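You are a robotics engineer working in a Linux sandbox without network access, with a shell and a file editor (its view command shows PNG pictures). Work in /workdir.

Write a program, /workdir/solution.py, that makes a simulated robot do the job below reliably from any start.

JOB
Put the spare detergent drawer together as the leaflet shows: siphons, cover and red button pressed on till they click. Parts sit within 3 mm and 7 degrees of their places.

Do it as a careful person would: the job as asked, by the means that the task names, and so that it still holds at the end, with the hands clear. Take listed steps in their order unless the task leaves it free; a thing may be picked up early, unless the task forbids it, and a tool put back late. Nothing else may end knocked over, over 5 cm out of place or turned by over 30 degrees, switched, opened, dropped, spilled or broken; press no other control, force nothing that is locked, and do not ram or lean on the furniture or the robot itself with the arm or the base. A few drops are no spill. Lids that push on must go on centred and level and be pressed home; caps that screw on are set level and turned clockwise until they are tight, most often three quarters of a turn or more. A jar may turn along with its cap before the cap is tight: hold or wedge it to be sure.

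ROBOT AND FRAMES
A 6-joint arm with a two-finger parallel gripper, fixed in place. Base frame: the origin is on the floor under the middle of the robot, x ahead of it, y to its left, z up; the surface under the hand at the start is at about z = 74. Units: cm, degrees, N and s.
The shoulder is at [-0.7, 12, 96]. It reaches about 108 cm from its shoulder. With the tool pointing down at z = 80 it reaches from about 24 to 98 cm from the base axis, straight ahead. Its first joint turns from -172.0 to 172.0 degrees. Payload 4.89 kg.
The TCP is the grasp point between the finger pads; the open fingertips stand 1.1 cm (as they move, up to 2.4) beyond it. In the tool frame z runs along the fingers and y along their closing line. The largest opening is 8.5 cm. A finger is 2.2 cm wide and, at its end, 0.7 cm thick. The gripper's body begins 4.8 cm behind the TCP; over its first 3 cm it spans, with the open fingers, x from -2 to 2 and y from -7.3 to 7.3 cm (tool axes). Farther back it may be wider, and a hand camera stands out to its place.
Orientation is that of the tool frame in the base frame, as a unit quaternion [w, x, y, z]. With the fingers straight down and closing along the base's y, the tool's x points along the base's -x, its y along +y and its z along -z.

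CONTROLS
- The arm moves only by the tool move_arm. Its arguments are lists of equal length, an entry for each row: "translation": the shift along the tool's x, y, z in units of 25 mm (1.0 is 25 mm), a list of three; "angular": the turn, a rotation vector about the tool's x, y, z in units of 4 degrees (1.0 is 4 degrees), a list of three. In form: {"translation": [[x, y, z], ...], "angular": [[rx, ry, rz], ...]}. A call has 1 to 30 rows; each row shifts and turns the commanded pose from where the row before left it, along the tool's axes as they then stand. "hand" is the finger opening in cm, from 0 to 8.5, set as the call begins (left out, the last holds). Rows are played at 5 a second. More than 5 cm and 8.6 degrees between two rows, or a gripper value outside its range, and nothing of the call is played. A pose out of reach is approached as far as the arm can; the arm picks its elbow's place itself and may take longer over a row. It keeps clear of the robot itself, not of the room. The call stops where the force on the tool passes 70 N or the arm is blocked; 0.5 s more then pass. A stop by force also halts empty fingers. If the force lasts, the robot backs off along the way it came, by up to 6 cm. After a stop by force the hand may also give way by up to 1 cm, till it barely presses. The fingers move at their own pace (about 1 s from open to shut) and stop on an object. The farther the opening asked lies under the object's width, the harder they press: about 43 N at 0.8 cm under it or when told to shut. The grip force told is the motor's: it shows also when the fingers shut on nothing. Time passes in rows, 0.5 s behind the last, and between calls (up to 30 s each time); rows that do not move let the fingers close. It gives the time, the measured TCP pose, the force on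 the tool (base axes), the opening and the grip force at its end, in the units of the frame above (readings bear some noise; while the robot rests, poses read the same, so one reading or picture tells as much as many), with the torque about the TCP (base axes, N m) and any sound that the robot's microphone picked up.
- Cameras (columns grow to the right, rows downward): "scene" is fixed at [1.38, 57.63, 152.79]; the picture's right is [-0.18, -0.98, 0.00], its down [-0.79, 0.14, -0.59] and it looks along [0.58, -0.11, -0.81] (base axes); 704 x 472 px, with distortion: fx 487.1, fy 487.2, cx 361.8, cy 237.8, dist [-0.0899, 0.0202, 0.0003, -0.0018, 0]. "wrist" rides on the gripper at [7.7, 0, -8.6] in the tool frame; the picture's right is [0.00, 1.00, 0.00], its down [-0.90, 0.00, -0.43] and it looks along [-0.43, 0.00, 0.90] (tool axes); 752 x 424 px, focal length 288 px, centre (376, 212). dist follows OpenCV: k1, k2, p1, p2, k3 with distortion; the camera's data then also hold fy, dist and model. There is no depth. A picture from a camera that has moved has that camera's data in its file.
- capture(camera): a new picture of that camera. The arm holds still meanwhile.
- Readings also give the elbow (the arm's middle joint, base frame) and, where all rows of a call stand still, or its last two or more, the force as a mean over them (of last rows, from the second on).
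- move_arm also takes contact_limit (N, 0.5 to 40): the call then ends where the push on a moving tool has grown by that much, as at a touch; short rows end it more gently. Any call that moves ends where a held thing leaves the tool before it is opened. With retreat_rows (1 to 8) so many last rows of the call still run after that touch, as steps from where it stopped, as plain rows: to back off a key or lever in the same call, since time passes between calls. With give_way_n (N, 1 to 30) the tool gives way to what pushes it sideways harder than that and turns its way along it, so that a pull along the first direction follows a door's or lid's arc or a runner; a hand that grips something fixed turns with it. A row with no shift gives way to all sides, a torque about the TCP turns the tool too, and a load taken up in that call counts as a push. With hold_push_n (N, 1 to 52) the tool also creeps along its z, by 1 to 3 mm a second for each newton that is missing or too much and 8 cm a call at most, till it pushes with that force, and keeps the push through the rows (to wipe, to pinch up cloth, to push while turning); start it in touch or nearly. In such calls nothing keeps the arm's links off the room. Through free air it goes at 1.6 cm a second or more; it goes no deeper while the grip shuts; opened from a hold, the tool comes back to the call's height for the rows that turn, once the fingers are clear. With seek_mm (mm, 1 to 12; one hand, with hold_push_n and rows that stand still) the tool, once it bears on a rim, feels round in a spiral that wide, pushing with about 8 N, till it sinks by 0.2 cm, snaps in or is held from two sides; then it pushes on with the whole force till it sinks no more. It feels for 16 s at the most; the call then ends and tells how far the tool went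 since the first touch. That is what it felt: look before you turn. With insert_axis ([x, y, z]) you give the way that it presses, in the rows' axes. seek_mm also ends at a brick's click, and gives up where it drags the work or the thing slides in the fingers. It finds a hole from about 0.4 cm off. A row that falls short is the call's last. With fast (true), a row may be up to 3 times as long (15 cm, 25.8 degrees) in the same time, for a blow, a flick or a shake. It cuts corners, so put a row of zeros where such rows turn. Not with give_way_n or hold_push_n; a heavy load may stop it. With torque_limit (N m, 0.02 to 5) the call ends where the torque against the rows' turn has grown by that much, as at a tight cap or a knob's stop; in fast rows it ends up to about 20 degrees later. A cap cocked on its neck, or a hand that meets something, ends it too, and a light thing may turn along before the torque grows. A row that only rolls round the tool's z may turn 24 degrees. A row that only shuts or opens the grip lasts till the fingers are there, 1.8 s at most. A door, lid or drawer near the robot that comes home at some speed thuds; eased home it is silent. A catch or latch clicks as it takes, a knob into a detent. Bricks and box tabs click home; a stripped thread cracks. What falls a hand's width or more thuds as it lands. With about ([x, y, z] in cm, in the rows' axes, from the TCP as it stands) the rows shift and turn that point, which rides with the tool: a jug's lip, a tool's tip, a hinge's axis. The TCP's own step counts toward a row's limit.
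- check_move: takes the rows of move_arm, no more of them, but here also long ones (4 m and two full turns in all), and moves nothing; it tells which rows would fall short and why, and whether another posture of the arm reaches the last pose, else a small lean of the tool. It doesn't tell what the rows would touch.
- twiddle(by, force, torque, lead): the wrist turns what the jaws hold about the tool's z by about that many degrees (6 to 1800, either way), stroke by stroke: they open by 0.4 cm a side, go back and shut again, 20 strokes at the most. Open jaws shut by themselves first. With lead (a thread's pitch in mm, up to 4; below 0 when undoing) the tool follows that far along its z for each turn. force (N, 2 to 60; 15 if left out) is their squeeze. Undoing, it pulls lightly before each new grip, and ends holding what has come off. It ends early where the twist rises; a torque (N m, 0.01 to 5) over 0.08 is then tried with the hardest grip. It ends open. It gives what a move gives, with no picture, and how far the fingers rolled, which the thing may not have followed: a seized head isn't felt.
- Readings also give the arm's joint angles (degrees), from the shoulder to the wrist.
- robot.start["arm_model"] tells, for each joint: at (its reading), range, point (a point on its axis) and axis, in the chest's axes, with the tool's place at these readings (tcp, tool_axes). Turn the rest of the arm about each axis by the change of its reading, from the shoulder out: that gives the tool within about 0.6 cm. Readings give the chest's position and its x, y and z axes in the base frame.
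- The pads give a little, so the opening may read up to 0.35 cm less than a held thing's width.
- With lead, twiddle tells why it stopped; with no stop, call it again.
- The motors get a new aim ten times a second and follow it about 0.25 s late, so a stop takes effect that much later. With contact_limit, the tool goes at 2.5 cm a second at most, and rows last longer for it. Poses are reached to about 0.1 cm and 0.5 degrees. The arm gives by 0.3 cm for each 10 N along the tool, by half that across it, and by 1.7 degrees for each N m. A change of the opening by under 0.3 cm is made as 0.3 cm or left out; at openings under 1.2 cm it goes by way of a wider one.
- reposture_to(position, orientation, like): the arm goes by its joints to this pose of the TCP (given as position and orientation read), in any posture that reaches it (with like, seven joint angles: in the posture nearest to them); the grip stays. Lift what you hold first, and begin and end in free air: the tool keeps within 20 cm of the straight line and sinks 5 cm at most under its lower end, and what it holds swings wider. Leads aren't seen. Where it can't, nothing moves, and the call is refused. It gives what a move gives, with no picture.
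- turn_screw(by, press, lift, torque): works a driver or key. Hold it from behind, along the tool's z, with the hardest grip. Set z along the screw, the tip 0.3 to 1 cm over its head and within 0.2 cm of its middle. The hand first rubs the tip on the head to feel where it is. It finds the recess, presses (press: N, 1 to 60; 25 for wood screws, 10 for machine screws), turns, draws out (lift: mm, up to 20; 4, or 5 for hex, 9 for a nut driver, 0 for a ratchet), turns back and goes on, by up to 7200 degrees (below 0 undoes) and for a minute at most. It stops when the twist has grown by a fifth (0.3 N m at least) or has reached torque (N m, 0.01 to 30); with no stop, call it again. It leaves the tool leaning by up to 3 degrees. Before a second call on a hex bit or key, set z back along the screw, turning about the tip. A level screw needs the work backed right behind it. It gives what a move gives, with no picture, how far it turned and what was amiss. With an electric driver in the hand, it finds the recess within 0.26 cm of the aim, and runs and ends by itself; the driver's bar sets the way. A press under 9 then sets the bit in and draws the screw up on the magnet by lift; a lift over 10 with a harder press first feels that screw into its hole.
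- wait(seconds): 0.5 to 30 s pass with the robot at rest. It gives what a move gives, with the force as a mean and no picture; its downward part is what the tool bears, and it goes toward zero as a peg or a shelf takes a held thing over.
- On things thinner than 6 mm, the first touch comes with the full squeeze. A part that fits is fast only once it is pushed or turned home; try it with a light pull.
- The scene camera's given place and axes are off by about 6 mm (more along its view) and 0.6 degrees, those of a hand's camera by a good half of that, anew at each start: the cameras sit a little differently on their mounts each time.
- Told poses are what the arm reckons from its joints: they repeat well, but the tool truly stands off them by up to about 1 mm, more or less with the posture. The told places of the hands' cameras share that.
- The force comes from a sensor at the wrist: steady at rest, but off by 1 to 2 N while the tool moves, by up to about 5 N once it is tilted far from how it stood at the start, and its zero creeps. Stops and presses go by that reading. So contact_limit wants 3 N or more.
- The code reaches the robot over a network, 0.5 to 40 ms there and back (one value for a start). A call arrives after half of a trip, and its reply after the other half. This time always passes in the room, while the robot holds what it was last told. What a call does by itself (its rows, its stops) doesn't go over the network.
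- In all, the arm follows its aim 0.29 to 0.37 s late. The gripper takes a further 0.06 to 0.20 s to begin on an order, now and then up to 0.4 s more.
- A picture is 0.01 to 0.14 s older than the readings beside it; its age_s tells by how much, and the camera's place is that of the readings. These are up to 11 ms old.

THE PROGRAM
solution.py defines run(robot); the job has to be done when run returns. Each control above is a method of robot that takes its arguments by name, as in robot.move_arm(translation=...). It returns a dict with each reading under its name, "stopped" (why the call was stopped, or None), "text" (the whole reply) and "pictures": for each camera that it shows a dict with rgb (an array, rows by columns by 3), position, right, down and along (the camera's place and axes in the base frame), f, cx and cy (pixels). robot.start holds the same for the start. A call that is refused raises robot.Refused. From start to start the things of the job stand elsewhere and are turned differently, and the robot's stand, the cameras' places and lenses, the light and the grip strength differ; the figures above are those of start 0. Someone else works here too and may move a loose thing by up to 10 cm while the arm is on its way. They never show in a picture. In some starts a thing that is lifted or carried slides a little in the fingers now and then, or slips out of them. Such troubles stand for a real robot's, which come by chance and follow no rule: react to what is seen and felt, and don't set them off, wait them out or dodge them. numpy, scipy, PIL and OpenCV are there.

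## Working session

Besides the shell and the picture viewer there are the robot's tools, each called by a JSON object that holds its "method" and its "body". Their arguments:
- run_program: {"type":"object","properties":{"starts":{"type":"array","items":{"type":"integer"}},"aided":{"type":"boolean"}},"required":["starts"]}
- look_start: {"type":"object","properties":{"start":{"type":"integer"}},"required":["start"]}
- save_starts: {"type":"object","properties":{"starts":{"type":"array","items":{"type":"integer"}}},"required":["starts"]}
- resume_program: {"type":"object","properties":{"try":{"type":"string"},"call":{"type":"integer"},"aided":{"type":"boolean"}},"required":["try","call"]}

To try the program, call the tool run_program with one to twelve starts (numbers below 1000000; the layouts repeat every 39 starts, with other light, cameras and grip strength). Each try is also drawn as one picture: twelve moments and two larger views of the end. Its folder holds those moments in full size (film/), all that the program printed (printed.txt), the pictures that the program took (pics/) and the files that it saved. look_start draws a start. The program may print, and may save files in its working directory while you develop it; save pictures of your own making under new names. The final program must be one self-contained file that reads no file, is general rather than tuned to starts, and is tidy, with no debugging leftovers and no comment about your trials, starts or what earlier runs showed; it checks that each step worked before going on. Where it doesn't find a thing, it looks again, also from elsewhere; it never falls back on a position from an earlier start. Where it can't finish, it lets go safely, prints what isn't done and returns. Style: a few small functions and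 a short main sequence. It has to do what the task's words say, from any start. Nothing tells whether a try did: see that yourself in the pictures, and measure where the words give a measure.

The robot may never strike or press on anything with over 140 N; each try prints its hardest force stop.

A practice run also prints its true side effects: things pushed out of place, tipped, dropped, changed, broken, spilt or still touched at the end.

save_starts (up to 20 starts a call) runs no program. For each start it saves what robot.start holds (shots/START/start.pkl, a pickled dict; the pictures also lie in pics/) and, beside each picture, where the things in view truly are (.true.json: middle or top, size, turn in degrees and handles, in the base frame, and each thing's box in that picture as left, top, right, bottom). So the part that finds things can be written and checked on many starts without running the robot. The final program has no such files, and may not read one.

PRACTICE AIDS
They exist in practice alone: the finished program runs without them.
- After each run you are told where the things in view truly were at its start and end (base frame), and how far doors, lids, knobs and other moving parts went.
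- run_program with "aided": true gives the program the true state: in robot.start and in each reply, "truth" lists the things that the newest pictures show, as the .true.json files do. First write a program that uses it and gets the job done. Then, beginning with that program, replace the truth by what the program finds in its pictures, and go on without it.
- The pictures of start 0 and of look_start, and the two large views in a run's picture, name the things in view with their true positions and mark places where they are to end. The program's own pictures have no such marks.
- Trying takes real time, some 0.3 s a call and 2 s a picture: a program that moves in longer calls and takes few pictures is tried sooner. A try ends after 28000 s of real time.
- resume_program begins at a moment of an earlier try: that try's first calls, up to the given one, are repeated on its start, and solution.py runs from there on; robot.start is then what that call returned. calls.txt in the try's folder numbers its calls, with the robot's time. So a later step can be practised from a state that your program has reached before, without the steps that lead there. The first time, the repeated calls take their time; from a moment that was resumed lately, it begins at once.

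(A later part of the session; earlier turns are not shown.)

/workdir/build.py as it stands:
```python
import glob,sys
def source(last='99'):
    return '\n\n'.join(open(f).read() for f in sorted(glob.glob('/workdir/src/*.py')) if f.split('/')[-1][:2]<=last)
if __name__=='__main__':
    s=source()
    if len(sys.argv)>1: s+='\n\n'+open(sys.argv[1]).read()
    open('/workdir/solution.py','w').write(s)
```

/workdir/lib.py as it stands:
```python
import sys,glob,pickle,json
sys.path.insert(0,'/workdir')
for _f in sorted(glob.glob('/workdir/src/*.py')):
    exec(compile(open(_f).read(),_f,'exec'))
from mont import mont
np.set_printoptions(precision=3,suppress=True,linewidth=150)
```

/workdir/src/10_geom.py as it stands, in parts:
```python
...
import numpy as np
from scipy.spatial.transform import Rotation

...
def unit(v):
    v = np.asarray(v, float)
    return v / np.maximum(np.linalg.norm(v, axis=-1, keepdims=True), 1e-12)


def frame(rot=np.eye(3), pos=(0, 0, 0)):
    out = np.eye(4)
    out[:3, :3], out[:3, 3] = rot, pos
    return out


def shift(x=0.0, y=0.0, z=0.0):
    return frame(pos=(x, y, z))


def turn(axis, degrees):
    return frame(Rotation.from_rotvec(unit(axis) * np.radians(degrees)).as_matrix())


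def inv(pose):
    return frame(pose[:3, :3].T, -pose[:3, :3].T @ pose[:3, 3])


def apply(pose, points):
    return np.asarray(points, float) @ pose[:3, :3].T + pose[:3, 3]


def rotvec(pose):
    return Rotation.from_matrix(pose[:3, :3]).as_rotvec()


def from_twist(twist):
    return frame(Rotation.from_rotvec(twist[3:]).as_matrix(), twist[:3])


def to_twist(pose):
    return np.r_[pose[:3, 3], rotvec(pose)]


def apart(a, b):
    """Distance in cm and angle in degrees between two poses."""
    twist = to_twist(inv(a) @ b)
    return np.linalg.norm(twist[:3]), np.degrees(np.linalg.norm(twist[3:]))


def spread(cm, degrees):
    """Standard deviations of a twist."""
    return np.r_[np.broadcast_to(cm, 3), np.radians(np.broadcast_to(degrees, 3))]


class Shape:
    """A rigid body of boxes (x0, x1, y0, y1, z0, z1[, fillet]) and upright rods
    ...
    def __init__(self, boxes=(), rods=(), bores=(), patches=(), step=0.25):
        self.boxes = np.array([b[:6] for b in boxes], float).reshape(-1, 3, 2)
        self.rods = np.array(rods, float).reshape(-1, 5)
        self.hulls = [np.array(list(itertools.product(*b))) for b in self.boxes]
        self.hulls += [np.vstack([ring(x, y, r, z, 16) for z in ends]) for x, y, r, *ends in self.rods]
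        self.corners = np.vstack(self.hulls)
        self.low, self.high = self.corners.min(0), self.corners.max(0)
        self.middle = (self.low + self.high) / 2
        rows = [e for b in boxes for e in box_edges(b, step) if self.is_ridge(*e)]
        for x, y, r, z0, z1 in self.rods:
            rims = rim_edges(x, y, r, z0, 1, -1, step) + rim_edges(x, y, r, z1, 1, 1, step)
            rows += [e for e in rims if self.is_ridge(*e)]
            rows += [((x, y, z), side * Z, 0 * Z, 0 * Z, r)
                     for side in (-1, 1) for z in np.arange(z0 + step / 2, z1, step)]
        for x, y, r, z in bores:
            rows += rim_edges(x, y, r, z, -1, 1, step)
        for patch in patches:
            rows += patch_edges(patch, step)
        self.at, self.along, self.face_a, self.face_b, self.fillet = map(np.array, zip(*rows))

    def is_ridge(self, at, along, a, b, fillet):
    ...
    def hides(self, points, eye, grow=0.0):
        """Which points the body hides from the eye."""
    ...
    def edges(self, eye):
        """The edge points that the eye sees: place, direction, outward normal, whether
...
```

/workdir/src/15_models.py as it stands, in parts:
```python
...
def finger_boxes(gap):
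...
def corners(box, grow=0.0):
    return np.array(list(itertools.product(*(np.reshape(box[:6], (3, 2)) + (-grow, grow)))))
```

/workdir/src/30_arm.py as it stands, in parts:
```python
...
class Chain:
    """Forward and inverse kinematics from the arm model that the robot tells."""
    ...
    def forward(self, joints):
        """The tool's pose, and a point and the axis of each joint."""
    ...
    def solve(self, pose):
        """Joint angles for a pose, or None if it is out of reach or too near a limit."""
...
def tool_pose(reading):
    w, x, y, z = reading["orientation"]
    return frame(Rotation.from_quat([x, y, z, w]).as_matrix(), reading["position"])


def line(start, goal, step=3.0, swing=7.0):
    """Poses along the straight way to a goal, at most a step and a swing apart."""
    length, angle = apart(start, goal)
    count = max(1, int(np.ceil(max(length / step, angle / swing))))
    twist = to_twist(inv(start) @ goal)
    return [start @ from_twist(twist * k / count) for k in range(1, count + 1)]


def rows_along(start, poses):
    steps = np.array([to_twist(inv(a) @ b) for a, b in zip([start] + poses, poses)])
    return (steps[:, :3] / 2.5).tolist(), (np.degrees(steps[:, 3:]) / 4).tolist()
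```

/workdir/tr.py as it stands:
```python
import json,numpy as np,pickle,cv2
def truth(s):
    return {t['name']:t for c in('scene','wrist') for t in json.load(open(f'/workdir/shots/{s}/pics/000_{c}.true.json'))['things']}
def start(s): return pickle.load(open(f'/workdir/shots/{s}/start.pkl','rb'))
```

View /workdir/tmp/a.png

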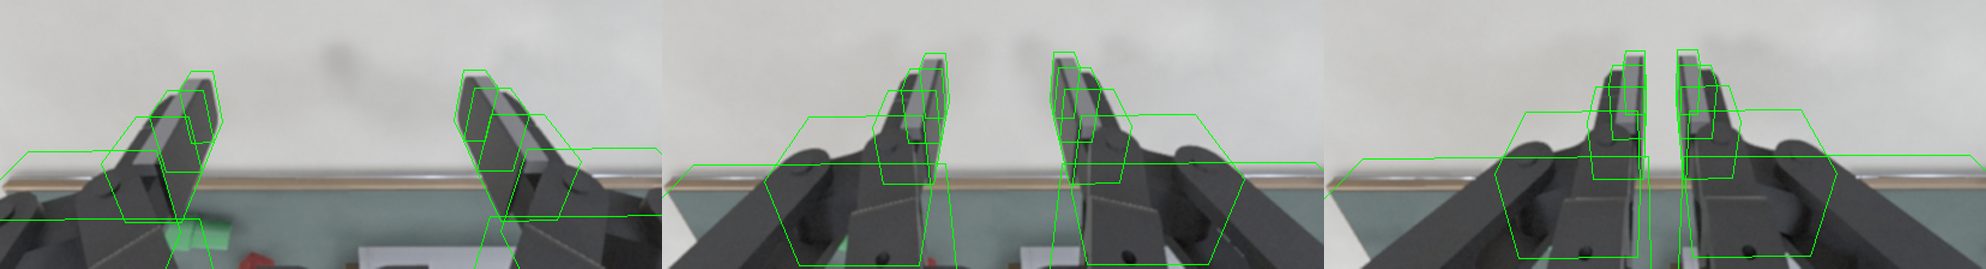

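```bash
cd /workdir; cat > src/20_view.py <<'E'
# ---------------------------------------------------------------- pictures

# Ranges of hue (degrees), saturation and value, once the table top is made neutral.
TONES = {
    "red": ((-20, 14), (0.4, 2), (0.1, 2)),
    "yellow": ((39, 66), (0.5, 2), (0.08, 2)),
    "green": ((95, 150), (0.36, 2), (0.14, 2)),
    "teal": ((168, 198), (0.42, 2), (0.16, 2)),
    "pale blue": ((203, 226), (0.27, 0.62), (0.28, 2)),
    "blue": ((217, 248), (0.57, 2), (0.14, 2)),
    "mat": ((125, 205), (0.08, 0.4), (0.1, 0.45)),
    "pale": (None, (-1, 0.2), (0.42, 2)),
    "grey": ((205, 330), (-1, 0.2), (0.17, 0.7)),
}


class View:
    """An undistorted, white-balanced picture with the pose of its camera."""

    def __init__(self, picture, gain=None):
        rgb = np.asarray(picture["rgb"])
        self.f, self.centre = picture["f"], np.array([picture["cx"], picture["cy"]]) - 0.5
        if picture.get("dist") is not None:
            lens = np.array([[self.f, 0, self.centre[0]], [0, self.f, self.centre[1]], [0, 0, 1]])
            rgb = cv2.undistort(rgb, lens, np.asarray(picture["dist"], float))
        self.gain = white_gain(rgb) if gain is None else gain
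        self.rgb = cv2.GaussianBlur((rgb * self.gain).astype(np.float32), (0, 0), 0.6)
        axes = np.stack([picture[k] for k in ("right", "down", "along")], 1)
        self.pose = self.told = frame(Rotation.from_matrix(axes).as_matrix(), picture["position"])
        self.clear = np.ones(rgb.shape[:2], np.uint8)
        self.tool, self.fingers, self.tones = None, None, {}

    def ride(self, mount, fault, gap):
        """Note that the camera rides on the hand, by a fault off its told mount."""
        self.tool, self.pose = self.told @ inv(mount), self.told @ fault
        self.fingers = Shape(finger_boxes(gap), step=50)
        self.clear[:] = 1
        for box in finger_boxes(gap):
            self.fill(self.clear, apply(self.tool, corners(box, 0.06)), 0)
        return self

    def fill(self, mask, points, value):
        outline = cv2.convexHull(np.round(8 * np.clip(self.project(points), -3e3, 3e3)).astype(np.int32))
        cv2.fillConvexPoly(mask, outline, value, shift=3)

    def silhouette(self, shape, pose):
        mask = np.zeros_like(self.clear)
        for hull in shape.hulls:
            self.fill(mask, apply(pose, hull), 1)
        return mask

    def pixels(self, local):
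        return self.centre + self.f * local[..., :2] / np.maximum(local[..., 2:], 0.5)

    def project(self, points):
        return self.pixels(apply(inv(self.pose), points))

    def on_plane(self, pixel, z):
        ray = self.pose[:3, :3] @ np.r_[(np.asarray(pixel) - self.centre) / self.f, 1]
        return self.pose[:3, 3] + ray * (z - self.pose[2, 3]) / min(ray[2], -1e-3)

    def inside(self, pixels, margin=4):
        return ((pixels >= margin) & (pixels < np.array(self.clear.shape[::-1]) - margin)).all(-1)

    def tone(self, name):
        """How much each pixel looks like a colour, from 0 to 1."""
        if name not in self.tones:
            hue, saturation, value = cv2.split(cv2.cvtColor(self.rgb, cv2.COLOR_RGB2HSV))
            hues, saturations, values = TONES[name]
            like = within(saturation, saturations, 0.08) * within(value, values, 0.06)
            if hues:
                like *= within((hue - hues[0] + 30) % 360 + hues[0] - 30, hues, 6)
            self.tones[name] = like.astype(np.float32)
        return self.tones[name]

    def plan(self, image, points):
        """An image of this view looked up at points in space; zero where they are out of sight."""
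        pixels = self.project(points)
        seen = self.inside(pixels, 1) & (sample(self.clear, pixels) > 0)
        values = sample(image, pixels)
        return values * (seen if values.ndim == seen.ndim else seen[..., None])


def within(values, limits, softness):
    return np.clip(0.5 + np.minimum(values - limits[0], limits[1] - values) / softness, 0, 1)


def white_gain(rgb):
    """Gains that turn the pale table top into a light neutral grey."""
    flat = cv2.blur(rgb, (7, 7))[::3, ::3].reshape(-1, 3).astype(float)
    level = flat.min(1)
    low, high = np.percentile(level, (78, 96))
    return 0.7 / np.median(flat[(level >= low) & (level <= high)], axis=0)


def sample(image, pixels):
    pixels = pixels.astype(np.float32)
    return cv2.remap(image, pixels[..., 0], pixels[..., 1], cv2.INTER_LINEAR, borderMode=cv2.BORDER_REPLICATE)


def grid(centre, half_x, half_y, step):
    """Points of a level grid about a pose's origin, in that pose's x and y."""
    xs, ys = np.meshgrid(np.arange(-half_x, half_x + 1e-6, step), np.arange(-half_y, half_y + 1e-6, step))
    return apply(centre, np.stack([xs, ys, 0 * xs], -1))
E
cat > src/22_fit.py <<'E'
# ---------------------------------------------------------------- fitting models to edges

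class Body:
    """A shape with its looks: the tone within its outline, and its typical edge contrast."""

    def __init__(self, shape, tone=None, contrast=0.05, bright_top=False):
        self.shape, self.tone, self.contrast, self.bright_top = shape, tone, contrast, bright_top


class Trace:
    """The strength of a picture's edges across each visible edge of a posed body."""

    def __init__(self, view, body, pose, reach, screens=()):
        local = inv(view.pose) @ pose
        points, along, outward, outline, numbers = body.shape.edges(inv(local)[:3, 3])
        seen = apply(local, points)
        pixels = view.pixels(seen)
        tangent = view.pixels(apply(local, points + 0.01 * along)) - pixels
        keep = view.inside(pixels) & (seen[:, 2] > 3)
        keep &= np.linalg.norm(tangent, axis=1) * seen[:, 2] > 0.0025 * view.f
        for shape, where in list(screens) + ([(view.fingers, view.tool)] if view.fingers else []):
            eye = apply(inv(where), view.pose[:3, 3])
            keep &= ~shape.hides(apply(inv(where) @ pose, points), eye, 0.05 * (shape is view.fingers))
        points, outward, outline, numbers, seen, pixels, tangent = (
            a[keep] for a in (points, outward, outline, numbers, seen, pixels, unit(tangent)))
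        normal = tangent[:, ::-1] * (-1, 1)

        def side_of(direction):
            moved = view.pixels(apply(local, points + 0.01 * direction)) - pixels
            return np.where((moved * normal).sum(1) < 0, -1, 1)[:, None]

        normal = normal * side_of(outward)
        pull = view.f / seen[:, 2:] * np.c_[normal, -(normal * seen[:, :2]).sum(1) / seen[:, 2]]
        own = pull @ local[:3, :3]
        self.by_body, self.by_camera = np.c_[own, np.cross(points, own)], -np.c_[pull, np.cross(seen, pull)]
        self.reach, self.pixels, self.outline, self.contrast = reach, pixels, outline, body.contrast
        offsets = np.arange(-np.ceil(reach) - 1.5, np.ceil(reach) + 1.6, 0.5)
        self.offsets = offsets[1:-1]
        self.strength = np.zeros((len(points), len(self.offsets)))
        if not len(points):
            return
        across = pixels[:, None] + offsets[:, None] * normal[:, None]
        profile = sum(sample(view.rgb, across + k * tangent[:, None]) for k in (-1.3, 0, 1.3)) / 3
        slope = profile[:, 2:] - profile[:, :-2]
        self.strength = np.linalg.norm(slope, axis=2)
        if body.tone:
            inner = [sample(view.tone(body.tone), across[:, 1:-1] - k * normal[:, None]) for k in (1.5, 2.5)]
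            self.strength *= 0.15 + 0.85 * np.maximum(*inner)
        if body.bright_top:
            a, b = body.shape.face_a[numbers], body.shape.face_b[numbers]
            top = np.maximum(a[:, 2], b[:, 2]) > 0.7
            falling = -side_of(a + b - Z) * slope.sum(2) / np.sqrt(3)
            self.strength[top] = np.maximum(falling[top], 0)

    def saturated(self, strength):
        return strength ** 2 / (strength ** 2 + self.contrast ** 2)

    def nearest(self):
        """The offset of the likeliest edge at each sample, in pixels, and its weight."""
        s, rows = self.strength, np.arange(len(self.strength))
        peaks = (s[:, 1:-1] >= s[:, :-2]) & (s[:, 1:-1] > s[:, 2:])
        merit = peaks * np.sqrt(s[:, 1:-1]) * np.exp(-0.5 * (self.offsets[1:-1] / (0.6 * self.reach)) ** 2)
        best = merit.argmax(1) + 1
        before, peak, after = s[rows, best - 1], s[rows, best], s[rows, best + 1]
        offset = self.offsets[best] + np.clip(0.25 * (before - after) / np.minimum(before - 2 * peak + after, -1e-9),
                                              -0.25, 0.25)
        weight = (merit.max(1) > 0) * self.saturated(peak) * np.where(self.outline, 1, 0.6)
        return offset, weight / (1 + (offset / (0.3 * self.reach)) ** 2)


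def sweep(traces, sigma, rng):
    """The twist, within about sigma, that lays the model's edges on the most picture edges."""
    jacobian = np.vstack([t.by_body for t in traces])
    merit = np.vstack([t.saturated(t.strength) for t in traces]).astype(np.float32)
    if len(merit) < 8:
        return np.zeros(6)
    some = rng.permutation(len(merit))[:350]
    jacobian, merit, offsets = jacobian[some], merit[some], traces[0].offsets
    rows, centres = np.arange(len(merit)), np.zeros((1, 6))
    for width, blur in ((1, 3.5), (0.4, 2.5), (0.15, 1.5)):
        smooth = cv2.GaussianBlur(merit, (0, 1), blur)
        twists = centres[rng.integers(len(centres), size=900)] + width * sigma * rng.standard_normal((900, 6))
        twists[:len(centres)] = centres
        columns = np.clip(np.round(2 * (twists @ jacobian.T - offsets[0])).astype(int), 0, len(offsets) - 1)
        score = smooth[rows, columns].mean(1) - 0.002 * ((twists / sigma) ** 2).sum(1)
        centres = twists[np.argsort(-score)[:12]]
    return centres[0]


def fit(body, guess, views, sigma, screens=(), search=0, reaches=(4, 3, 2, 1.5, 1.5)):
    """Refine a pose on the pictures. sigma is how far the guess may be off, as a twist about
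    the body's middle; search is how many pixels to look round first.
    Returns the pose and the share of the visible edges that the pictures confirm."""
    to_middle, rng = frame(pos=body.shape.middle), np.random.default_rng(0)
    lever = np.eye(6)
    lever[:3, 3:] = np.cross(np.eye(3), body.shape.middle)
    sigma = np.asarray(sigma, float)
    root = sigma if sigma.ndim == 2 else np.diag(sigma)
    pose, traces = guess, []

    def trace_all(reach):
        found = [Trace(view, body, pose, reach, screens) for view in views]
        for trace in found:
            trace.by_body = trace.by_body @ lever @ root
        return found

    if search:
        pose = pose @ to_middle @ from_twist(root @ sweep(trace_all(search), np.ones(6), rng)) @ inv(to_middle)
    for reach in reaches:
        traces = trace_all(reach)
        jacobian = np.vstack([t.by_body for t in traces])
        if len(jacobian) < 8:
            return pose, 0.0
        offset, weight = map(np.concatenate, zip(*(t.nearest() for t in traces)))
        weight = weight / max(1, weight.sum() / 400) / 0.8 ** 2
        strayed = np.linalg.solve(root, to_twist(inv(guess @ to_middle) @ pose @ to_middle))
        step = np.linalg.solve(jacobian.T @ (jacobian * weight[:, None]) + np.eye(6),
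                               jacobian.T @ (weight * offset) - strayed)
        pose = pose @ to_middle @ from_twist(root @ step) @ inv(to_middle)
    return pose, support(traces)


def support(traces):
    hits = [np.where(t.outline, 1, 0.5) * np.array([t.saturated(t.strength[:, np.abs(t.offsets) < 0.6].max(1))
                                                    * (np.abs(t.nearest()[0]) < 1), np.ones(len(t.outline))])
            for t in traces if len(t.outline)]
    found, total = np.hstack(hits).sum(1) if hits else (0, 0)
    return found / (total + 4)


def level(pose, shift_cm, lift_cm, yaw, lean):
    """A matrix for fit()'s sigma whose entries are given in level axes instead of the body's."""
    axes = pose[:3, :3].T
    return np.kron(np.eye(2), axes) * spread((shift_cm, shift_cm, lift_cm), (lean, lean, yaw))


TUB_BODY = Body(TUB, bright_top=True)


def rough_tub(views):
    """Where the dark work board lies among the pale table, as a pose of the tub, or None."""
    centre = views[0].on_plane(views[0].centre, TABLE_Z + BOARD_THICKNESS)
    points = grid(frame(pos=centre), 100, 100, 1.0)
    plan = sum(v.plan(v.tone("mat") - v.tone("pale"), points) for v in views).astype(np.float32)
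    mats = sum(v.plan(v.tone("mat"), points) for v in views).astype(np.float32)
    best = (0, None)
    for yaw in range(0, 180, 2):
        x, y, _ = np.abs(np.moveaxis(grid(turn(Z, -yaw), 40, 40, 1.0), -1, 0))
        board = ((x < 31) & (y < 13.5) & (x > 7)).astype(np.float32)
        border = ((x < 35) & (y < 17.5) & ((x > 31) | (y > 13.5))).astype(np.float32)
        score = cv2.matchTemplate(plan, board - 1.5 * border, cv2.TM_CCORR)
        score *= cv2.matchTemplate(mats, board, cv2.TM_CCORR) > 0.25 * board.sum()
        _, value, _, (col, row) = cv2.minMaxLoc(score)
        if value > best[0]:
            best = (value, frame(pos=points[row + 40, col + 40]) @ turn(Z, yaw))
    return best[1]


def find_tub(views):
    """The tub's pose from an overview, or None. The board's two ways round are both tried."""
    board = rough_tub(views)
    if board is None:
        return None
    tries = []
    for yaw in (0, 180):
        guess = board @ turn(Z, yaw) @ shift(y=1.25)
        tries.append(fit(TUB_BODY, guess, views, level(guess, 0.8, 0.5, 1.5, 0.3), search=14))
    pose, share = max(tries, key=lambda t: t[1])
    return pose if share > 0.25 else None


def calibrate(views, tub, fault):
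    """The tub's pose and the hand camera's true place on its mount, from several views."""
    placed = []
    for view in views:
        view.pose = view.told @ fault
        pose, share = fit(TUB_BODY, tub, [view], spread(0.5, 0.7), search=14)
        placed.append(inv(view.pose) @ pose if share > 0.3 else None)
    pairs = [(view.told, seen) for view, seen in zip(views, placed) if seen is not None]
    to_rim = shift(z=RIM)

    def misfit(x):
        where, camera = tub @ from_twist(x[:6]), from_twist(x[6:])
        errors = [to_twist(inv(where @ to_rim) @ told @ camera @ seen @ to_rim) / spread(0.03, (0.2, 0.2, 0.06))
                  for told, seen in pairs]
        return np.r_[np.ravel(errors), x[6:] / spread(0.35, 0.4), (where[:2, 2] / np.radians(0.05))]

    answer = least_squares(misfit, np.r_[np.zeros(6), to_twist(fault)], loss="soft_l1", f_scale=2)
    return tub @ from_twist(answer.x[:6]), from_twist(answer.x[6:]), len(pairs)
E
sed -i 's/^from scipy.spatial.transform import Rotation/from scipy.optimize import least_squares\nfrom scipy.spatial.transform import Rotation/' src/10_geom.py
python3 - <<'E'
s=open('/workdir/src/10_geom.py').read()
s=s.replace("""        self.at, self.along, self.face_a, self.face_b, self.fillet = map(np.array, zip(*rows))
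""","""        self.at, self.along, self.face_a, self.face_b, self.fillet = map(np.array, zip(*rows))
""")
open('/workdir/src/10_geom.py','w').write(s)
E
cat >> src/30_arm.py <<'E'


class Trouble(Exception):
    """A step went wrong in a way that calls for a fresh look and another try."""


class Arm:
    """The robot's controls, in poses."""

    def __init__(self, robot):
        self.robot, self.reading, self.chain = robot, robot.start, Chain(robot.start)
        first = View(robot.start["pictures"]["wrist"])
        self.mount, self.fault, self.gain = inv(self.pose) @ first.told, np.eye(4), None

    @property
    def pose(self):
        return tool_pose(self.reading)

    @property
    def gap(self):
        return self.reading["finger_gap"]

    def play(self, poses, start=None, **options):
        """Run through poses. Returns why the arm stopped early, or None."""
        shifts, turns = rows_along(self.pose if start is None else start, poses)
        for k in range(0, len(shifts), 30):
            self.reading = self.robot.move_arm(translation=shifts[k:k + 30], angular=turns[k:k + 30], **options)
            if self.reading["stopped"]:
                break
        return self.reading["stopped"]

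    def swing(self, goal):
        """Poses along a straight line, with the hand turning the way that its joints allow."""
        start, joints = self.pose, np.array(self.reading["joint angles"])
        target = self.chain.solve(goal)
        if target is None:
            raise Trouble("a pose is out of reach")
        count = int(max(apart(start, goal)[0] / 3.5, np.abs(target - joints).sum() / 12, 1)) + 1
        error = rotvec(inv(self.chain.forward(joints)[0]) @ start)
        poses = [start]
        for s in np.linspace(0, 1, count + 1)[1:]:
            pose = self.chain.forward(joints + s * (target - joints))[0] @ from_twist(np.r_[0, 0, 0, (1 - s) * error])
            poses += line(poses[-1], frame(pose[:3, :3], start[:3, 3] + s * (goal[:3, 3] - start[:3, 3])), 4.5, 8.2)
        return poses[1:]

    def set_gap(self, gap):
        self.play([self.pose], hand=float(np.clip(gap, 0, WIDE_OPEN)))

    def look(self):
        view = View(self.robot.capture(camera="wrist")["pictures"]["wrist"], self.gain)
        return view.ride(self.mount, self.fault, self.gap)

    def viewpoint(self, target, heading, lean, distance):
        """The tool pose that aims the hand's camera at a point, leaning from the vertical."""
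        camera = frame(pos=target) @ turn(Z, heading) @ turn(Y, -lean) @ DOWN @ turn(Z, 90) @ shift(z=-distance)
        return camera @ inv(self.mount)
E
cat > main_x.py <<'E'
def run(robot):
    import pickle
    arm=Arm(robot); T={t['name']:t for t in robot.start['truth']}; rec=[]
    def snap(tag,goal):
        if arm.chain.solve(goal) is None: rec.append((tag,None,None)); return
        if arm.play(arm.swing(goal)+[goal]): print('stop',arm.reading['stopped'])
        r=robot.capture(camera='wrist'); rec.append((tag,r['pictures']['wrist'],{k:v for k,v in arm.reading.items() if k!='pictures'}))
    b=rough_tub([View(robot.start['pictures']['scene']),View(robot.start['pictures']['wrist']).ride(arm.mount,arm.fault,8.5)])
    b=b@turn(Z,180) if b[0,1]<0 else b
    tub=b@shift(y=1.25); h=np.degrees(np.arctan2(b[1,1],b[0,1]))
    snap('over',arm.viewpoint(apply(tub,(0,0,0)),h,12,45))
    for k,(az,lean,d) in enumerate([(-100,25,24),(0,55,26),(0,2,21),(90,25,24)]):
        snap(f'cal{k}',arm.viewpoint(apply(tub,(0,0,4)),h+az,lean,d))
    for k,p in enumerate([(20,2,0),(0,-16,0),(-20,-4,0)]):
        snap(f'sur{k}',arm.viewpoint(apply(tub,p),h,12,36))
    for n in ('drawer front panel','blue siphon','yellow gel insert','green siphon','pale blue siphon cover','red release button'):
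        t={t['name']:t for t in arm.reading['truth']}.get(n,T[n]); c=np.array(t['centre']); az=np.degrees(np.arctan2(c[1],c[0]-6))
        for k,a in enumerate((-40,40)):
            snap(f'{n}{k}',arm.viewpoint(c,az+a,28,(97.5-c[2])/np.cos(np.radians(28))))
    pickle.dump((robot.start,rec),open('rec.pkl','wb'))
E
python3 build.py main_x.py
cat > t5.py <<'E'
from lib import *
from tr import *
import time
class Rb: pass
for s in range(39):
    r=Rb(); r.start=start(s); arm=Arm(r); t=time.time()
    b=rough_tub([View(r.start['pictures']['scene']),View(r.start['pictures']['wrist']).ride(arm.mount,arm.fault,8.5)])
    g=np.array(truth(s)['teal liquid gate']['centre']); bt=g[:2]+(24.5*np.array([1,-1])-7.1*np.array([1,1]))/2**.5
    print(s,(b[:2,3]-bt).round(1),round(np.degrees(rotvec(b)[2])),end='; ')
print(time.time()-t, arm.viewpoint((60,0,75),0,25.5,20))
E
python3 t5.py
```

```text
0 [0.7 0.3] 134; 1 [-0.4 -1.3] 136; 2 [-0.3  1.2] 134; 3 [ 0.1 -0.2] 134; 4 [1.  0.1] 136; 5 [-1.1  0.5] 134; 6 [ 1.  -0.3] 136; 7 [-0.4 -0.7] 136; 8 [-0.1  0.1] 136; 9 [0.  0.7] 134; 10 [-0.3  0.1] 136; 11 [-0.2  0.2] 136; 12 [-0.6 -0.7] 134; 13 [-0.2  0.2] 136; 14 [-0.1 -0.5] 134; 15 [-0.6 -0. ] 136; 16 [-0.1  0.2] 134; 17 [0.4 0.6] 134; 18 [-1.   0.2] 134; 19 [ 0.5 -1.4] 136; 20 [-0.7 -0.7] 134; 21 [-0.3 -0.7] 134; 22 [ 0.  -0.3] 136; 23 [-0.9  0.3] 134; 24 [-1.3 -0.1] 134; 25 [-0.3 -0.2] 134; 26 [-0.9 -0.6] 134; 27 [-0.1 -0.5] 134; 28 [-0.4  0.5] 134; 29 [0.4 0.4] 134; 30 [ 0.3 -0.6] 134; 31 [-1.  -0.8] 134; 32 [0.4 2.1] 136; 33 [-0.8 -0.1] 134; 34 [0.  0.1] 134; 35 [0.7 0.4] 136; 36 [-0.1  0.8] 136; 37 [ 0.4 -0.7] 136; 38 [-0.4  0.2] 134; 0.1271650791168213 [[-1.    -0.001  0.002 59.085]
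 [-0.001  1.    -0.001  0.026]
 [-0.002 -0.001 -1.    84.325]
 [ 0.     0.     0.     1.   ]]
```

```bash
cd /workdir && ls && wc -l src/*.py && cat src/10_geom.py src/15_models.py
```

```text
__pycache__
build.py
ex.py
geofit.py
lib.py
main_x.py
mont.py
pics
runs
shots
solution.py
src
start0
t1.py
t2.py
t3.py
t4.py
t5.py
tmp
tr.py
  175 src/10_geom.py
   70 src/15_models.py
  104 src/20_view.py
  189 src/22_fit.py
  119 src/30_arm.py
  657 total
import itertools

import cv2
import numpy as np
from scipy.optimize import least_squares
from scipy.spatial.transform import Rotation

X, Y, Z = np.eye(3)


# ---------------------------------------------------------------- geometry

def unit(v):
    v = np.asarray(v, float)
    return v / np.maximum(np.linalg.norm(v, axis=-1, keepdims=True), 1e-12)


def frame(rot=np.eye(3), pos=(0, 0, 0)):
    out = np.eye(4)
    out[:3, :3], out[:3, 3] = rot, pos
    return out


def shift(x=0.0, y=0.0, z=0.0):
    return frame(pos=(x, y, z))


def turn(axis, degrees):
    return frame(Rotation.from_rotvec(unit(axis) * np.radians(degrees)).as_matrix())


def inv(pose):
    return frame(pose[:3, :3].T, -pose[:3, :3].T @ pose[:3, 3])


def apply(pose, points):
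    return np.asarray(points, float) @ pose[:3, :3].T + pose[:3, 3]


def rotvec(pose):
    return Rotation.from_matrix(pose[:3, :3]).as_rotvec()


def from_twist(twist):
    return frame(Rotation.from_rotvec(twist[3:]).as_matrix(), twist[:3])


def to_twist(pose):
    return np.r_[pose[:3, 3], rotvec(pose)]


def apart(a, b):
    """Distance in cm and angle in degrees between two poses."""
    twist = to_twist(inv(a) @ b)
    return np.linalg.norm(twist[:3]), np.degrees(np.linalg.norm(twist[3:]))


def spread(cm, degrees):
    """Standard deviations of a twist."""
    return np.r_[np.broadcast_to(cm, 3), np.radians(np.broadcast_to(degrees, 3))]


class Shape:
    """A rigid body of boxes (x0, x1, y0, y1, z0, z1[, fillet]) and upright rods
    (x, y, radius, z0, z1), with bores (x, y, radius, z) and printed patches (flat boxes)."""

    def __init__(self, boxes=(), rods=(), bores=(), patches=(), step=0.25):
        self.boxes = np.array([b[:6] for b in boxes], float).reshape(-1, 3, 2)
        self.rods = np.array(rods, float).reshape(-1, 5)
        self.hulls = [np.array(list(itertools.product(*b))) for b in self.boxes]
        self.hulls += [np.vstack([ring(x, y, r, z, 16) for z in ends]) for x, y, r, *ends in self.rods]
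        self.corners = np.vstack(self.hulls)
        self.low, self.high = self.corners.min(0), self.corners.max(0)
        self.middle = (self.low + self.high) / 2
        rows = [e for b in boxes for e in box_edges(b, step) if self.is_ridge(*e)]
        for x, y, r, z0, z1 in self.rods:
            rims = rim_edges(x, y, r, z0, 1, -1, step) + rim_edges(x, y, r, z1, 1, 1, step)
            rows += [e for e in rims if self.is_ridge(*e)]
            rows += [((x, y, z), side * Z, 0 * Z, 0 * Z, r)
                     for side in (-1, 1) for z in np.arange(z0 + step / 2, z1, step)]
        for x, y, r, z in bores:
            rows += rim_edges(x, y, r, z, -1, 1, step)
        for patch in patches:
            rows += patch_edges(patch, step)
        self.at, self.along, self.face_a, self.face_b, self.fillet = map(np.array, zip(*rows))

    def is_ridge(self, at, along, a, b, fillet):
        corner = at + fillet * (a + b)
        return (self.distance(corner + 0.02 * np.array([a + b, a - b, b - a])) > 0).all()

    def distance(self, points):
        """Signed distance of points from the body."""
        out = np.full(len(points), np.inf)
        for box in self.boxes:
            d = np.maximum(box[:, 0] - points, points - box[:, 1])
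            out = np.minimum(out, np.linalg.norm(np.maximum(d, 0), axis=1) + np.minimum(d.max(1), 0))
        for x, y, r, z0, z1 in self.rods:
            d = np.c_[np.hypot(points[:, 0] - x, points[:, 1] - y) - r,
                      np.maximum(z0 - points[:, 2], points[:, 2] - z1)]
            out = np.minimum(out, np.linalg.norm(np.maximum(d, 0), axis=1) + np.minimum(d.max(1), 0))
        return out

    def hides(self, points, eye, grow=0.0):
        """Which points the body hides from the eye."""
        ray = points - eye
        ray = np.where(np.abs(ray) < 1e-9, 1e-9, ray)
        hidden = np.zeros(len(points), bool)
        for box in self.boxes:
            a, b = (box[:, 0] - grow - eye) / ray, (box[:, 1] + grow - eye) / ray
            near, far = np.minimum(a, b).max(1), np.maximum(a, b).min(1)
            hidden |= (near < far) & (near < 1) & (far > 0)
        for x, y, r, z0, z1 in self.rods:
            off, flat = eye[:2] - (x, y), ray[:, :2]
            square = (flat ** 2).sum(1)
            mid = -(flat @ off) / square
            half = mid ** 2 - (off @ off - (r + grow) ** 2) / square
            half = np.sqrt(np.maximum(half, 0))
            a, b = (z0 - grow - eye[2]) / ray[:, 2], (z1 + grow - eye[2]) / ray[:, 2]
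            near, far = np.maximum(mid - half, np.minimum(a, b)), np.minimum(mid + half, np.maximum(a, b))
            hidden |= (near < far) & (near < 1) & (far > 0)
        return hidden

    def edges(self, eye):
        """The edge points that the eye sees: place, direction, outward normal, whether
        the edge is an outline, and the sample's number."""
        to_eye = unit(eye - self.at)
        see_a, see_b = (self.face_a * to_eye).sum(1) > 0, (self.face_b * to_eye).sum(1) > 0
        mean = self.face_a + self.face_b
        round_side = ~mean.any(1)
        side = unit(np.cross(self.along, to_eye))
        side[(side * mean).sum(1) < 0] *= -1
        outline = (see_a != see_b) | round_side
        points = self.at + self.fillet[:, None] * np.where(outline[:, None], side, unit(mean))
        lifted = self.at + self.fillet[:, None] * np.where(round_side[:, None], side, mean)
        lifted += 0.02 * np.where(round_side[:, None], side, mean)
        keep = np.flatnonzero(see_a | see_b | round_side)
        keep = keep[~self.hides(lifted[keep], eye)]
        return points[keep], self.along[keep], side[keep], outline[keep], keep


def ring(x, y, radius, z, count):
    angle = np.arange(count) * 2 * np.pi / count
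    return np.c_[x + radius * np.cos(angle), y + radius * np.sin(angle), np.full(count, z)]


def marks(low, high, step):
    count = max(1, int((high - low) / step))
    return low + (np.arange(count) + 0.5) * (high - low) / count


def box_edges(box, step):
    span, fillet = np.reshape(box[:6], (3, 2)), box[6] if len(box) > 6 else 0.0
    axes = np.eye(3)
    for k, i, j in itertools.product(range(3), (0, 1), (0, 1)):
        m, n = (k + 1) % 3, (k + 2) % 3
        a, b = axes[m] * (2 * i - 1), axes[n] * (2 * j - 1)
        corner = axes[m] * span[m, i] + axes[n] * span[n, j] - fillet * (a + b)
        for s in marks(span[k, 0] + fillet, span[k, 1] - fillet, step):
            yield corner + s * axes[k], axes[k], a, b, fillet


def rim_edges(x, y, radius, z, outward, up, step):
    spokes = ring(0, 0, 1, 0, max(12, int(2 * np.pi * radius / step)))
    return [((x, y, z) + radius * s, np.cross(Z, s), outward * s, up * Z, 0.0) for s in spokes]


def patch_edges(patch, step):
    span, normal = np.reshape(patch[:6], (3, 2)), np.asarray(patch[6], float)
    rows = []
    for k, m in itertools.permutations(np.flatnonzero(normal == 0)):
        for end, s in itertools.product(span[m], marks(*span[k], step)):
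            at = span[:, 0].copy()
            at[k], at[m] = s, end
            rows.append((at, np.eye(3)[k], normal, normal, 0.0))
    return rows
# ---------------------------------------------------------------- models (cm)
# The tub's frame: x to its right, y to its back, z up from the board.

def mirrored(*boxes):
    """Each box together with its mirror image across x = 0."""
    return [b for box in boxes for b in (box, (-box[1], -box[0]) + box[2:])]


def open_box(half_x, half_y, height, wall, fillet=0.0):
    return mirrored((half_x - wall, half_x, -half_y, half_y, 0, height, fillet)) + [
        (-half_x, half_x, -half_y, wall - half_y, 0, height, fillet),
        (-half_x, half_x, half_y - wall, half_y, 0, height, fillet),
        (-half_x, half_x, -half_y, half_y, 0, 0.25)]


TABLE_Z = 74.0
BOARD_THICKNESS = 1.1
RIM = 4.6
PIPES = {"green siphon": (3.035, 0.81), "blue siphon": (3.035, -5.31)}
TUB_WALLS = open_box(6.62, 8.53, RIM, 0.29) + [
    (-7.22, 7.22, -8.53, -8.24, 0, RIM), (-0.54, -0.245, -8.53, 8.53, 0, RIM),
    (-0.3, 6.4, 3.71, 4.01, 0, RIM), (-0.3, 6.4, -2.41, -2.11, 0, RIM),
    (-4.61, -2.21, 8.5, 11.02, 0, 2.99), (-3.89, -2.925, 9.35, 10.32, 2.99, 4.39)]
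TUB_RIBS = [xs + ys + (0, RIM - 0.01) for xs in ((-6.4, -5.94), (-0.925, -0.5))
            for ys in ((4.215, 4.505), (3.52, 3.81), (-3.46, -3.17))]
TUB_RIBS += [xs + ys + (0, RIM - 0.01) for xs in ((-0.3, 0.15), (5.94, 6.4))
             for ys in ((6.32, 6.615), (5.63, 5.925))]
TUB = Shape(TUB_WALLS + TUB_RIBS, [xy + (0.5, 0.25, 3.1) for xy in PIPES.values()], step=0.35)
BOARD = Shape([(-31, 31, -14.75, 12.25, -BOARD_THICKNESS, 0)], step=5)
RACKS = Shape([(-25.2, -15.2, -8.5, -7.9, 0, 1.2), (-25.2, -15.2, -11.1, -10.5, 0, 1.2),
               (-26.1, -22.9, 5.05, 5.67, 0, 1.1), (-26.1, -22.9, 6.05, 6.65, 0, 1.1),
               (23.4, 26.6, -8.5, -7.9, 0, 1.1), (23.4, 26.6, -7.5, -6.9, 0, 1.1),
               (-4.5, 2.5, 11.1, 12, 0, 1.2)] + mirrored((6.6, 8.2, -7, 7, 0, 1.2)), step=5)
TABLE = Shape([(-200, 200, -200, 200, -20, -BOARD_THICKNESS)], step=100)

SIPHON = Shape(rods=[(0, 0, 0.81, 0, 2.39), (0, 0, 1.01, 2.39, 3.88)], step=0.12)
TAB = (-1.6, 1.6, -0.61, 0.61, 4.6, 5.9, 0.15)
GRILLE = Shape([(-3.2, 3.2, -0.15, 0.15, 0, 4.6), TAB], step=0.2)
GATE = Shape([(-2.81, 2.81, -0.13, 0.13, 0, 4.6), TAB], step=0.2)
COVER = Shape([(-3.56, 3.56, -6.17, 6.17, 0.78, 1.0), (-2.19, 2.19, -0.6, 0.6, 1.0, 2.48, 0.12),
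               (-3.2, 3.2, -5.9, 5.9, 0, 0.78)], bores=[(0, y, 1.55, 1.0) for y in (-3.3, 3.3)])
BUTTON = Shape([(-1, 1, -1, 1, 0, 2.4, 0.08)], step=0.1)
PANEL = Shape([(-7.8, 7.8, -1.5, 0, 0, 6.6, 0.15), (-6.3, -1.0, 0, 0.37, 4.55, 4.87)]
              + mirrored((7.3, 7.8, 0, 0.9, 1.4, 4.8), (6.7, 7.3, 0.5, 0.9, 1.4, 4.8)),
              patches=[(-4, 4, -1.5, -1.5, 1.0, 3.0, -Y), (-7.6, 7.6, -1.5, -1.5, 3.8, 6.2, -Y)])
INSERT = Shape(open_box(2.8, 2.3, 5.78, 0.28), step=0.2)

# The hand, in the tool's frame.
WIDE_OPEN = 8.5
CAMERA_MOUNT = frame(np.array([[0, -0.9027, -0.4302], [1, 0, 0], [0, -0.4302, 0.9027]]), (7.7, 0, -8.7))
DOWN = frame(np.diag([-1.0, 1, -1]))


def fingertip(gap):
    """How far the fingertips stand beyond the TCP at an opening."""
    return np.sqrt(5.75 ** 2 - (gap / 2 - 0.57) ** 2) - 3.33


def finger_boxes(gap):
    inner, tip = gap / 2, fingertip(gap)
    boxes = [(-1.1, 1.1, inner, inner + 0.75, tip - 1.0, tip),
             (-1.1, 1.1, inner, inner + 1.1, tip - 2.2, tip - 1.0),
             (-1.1, 1.1, inner, inner + 1.5, tip - 3.8, tip - 2.2),
             (-1.5, 1.5, inner + 0.1, inner + 3.1, tip - 5.8, tip - 3.8),
             (-2.0, 2.0, 0.6 * inner, max(inner + 3.1, 6.4), -9.0, tip - 5.8)]
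    return boxes + [b[:2] + (-b[3], -b[2]) + b[4:] for b in boxes]


def corners(box, grow=0.0):
    return np.array(list(itertools.product(*(np.reshape(box[:6], (3, 2)) + (-grow, grow)))))
```

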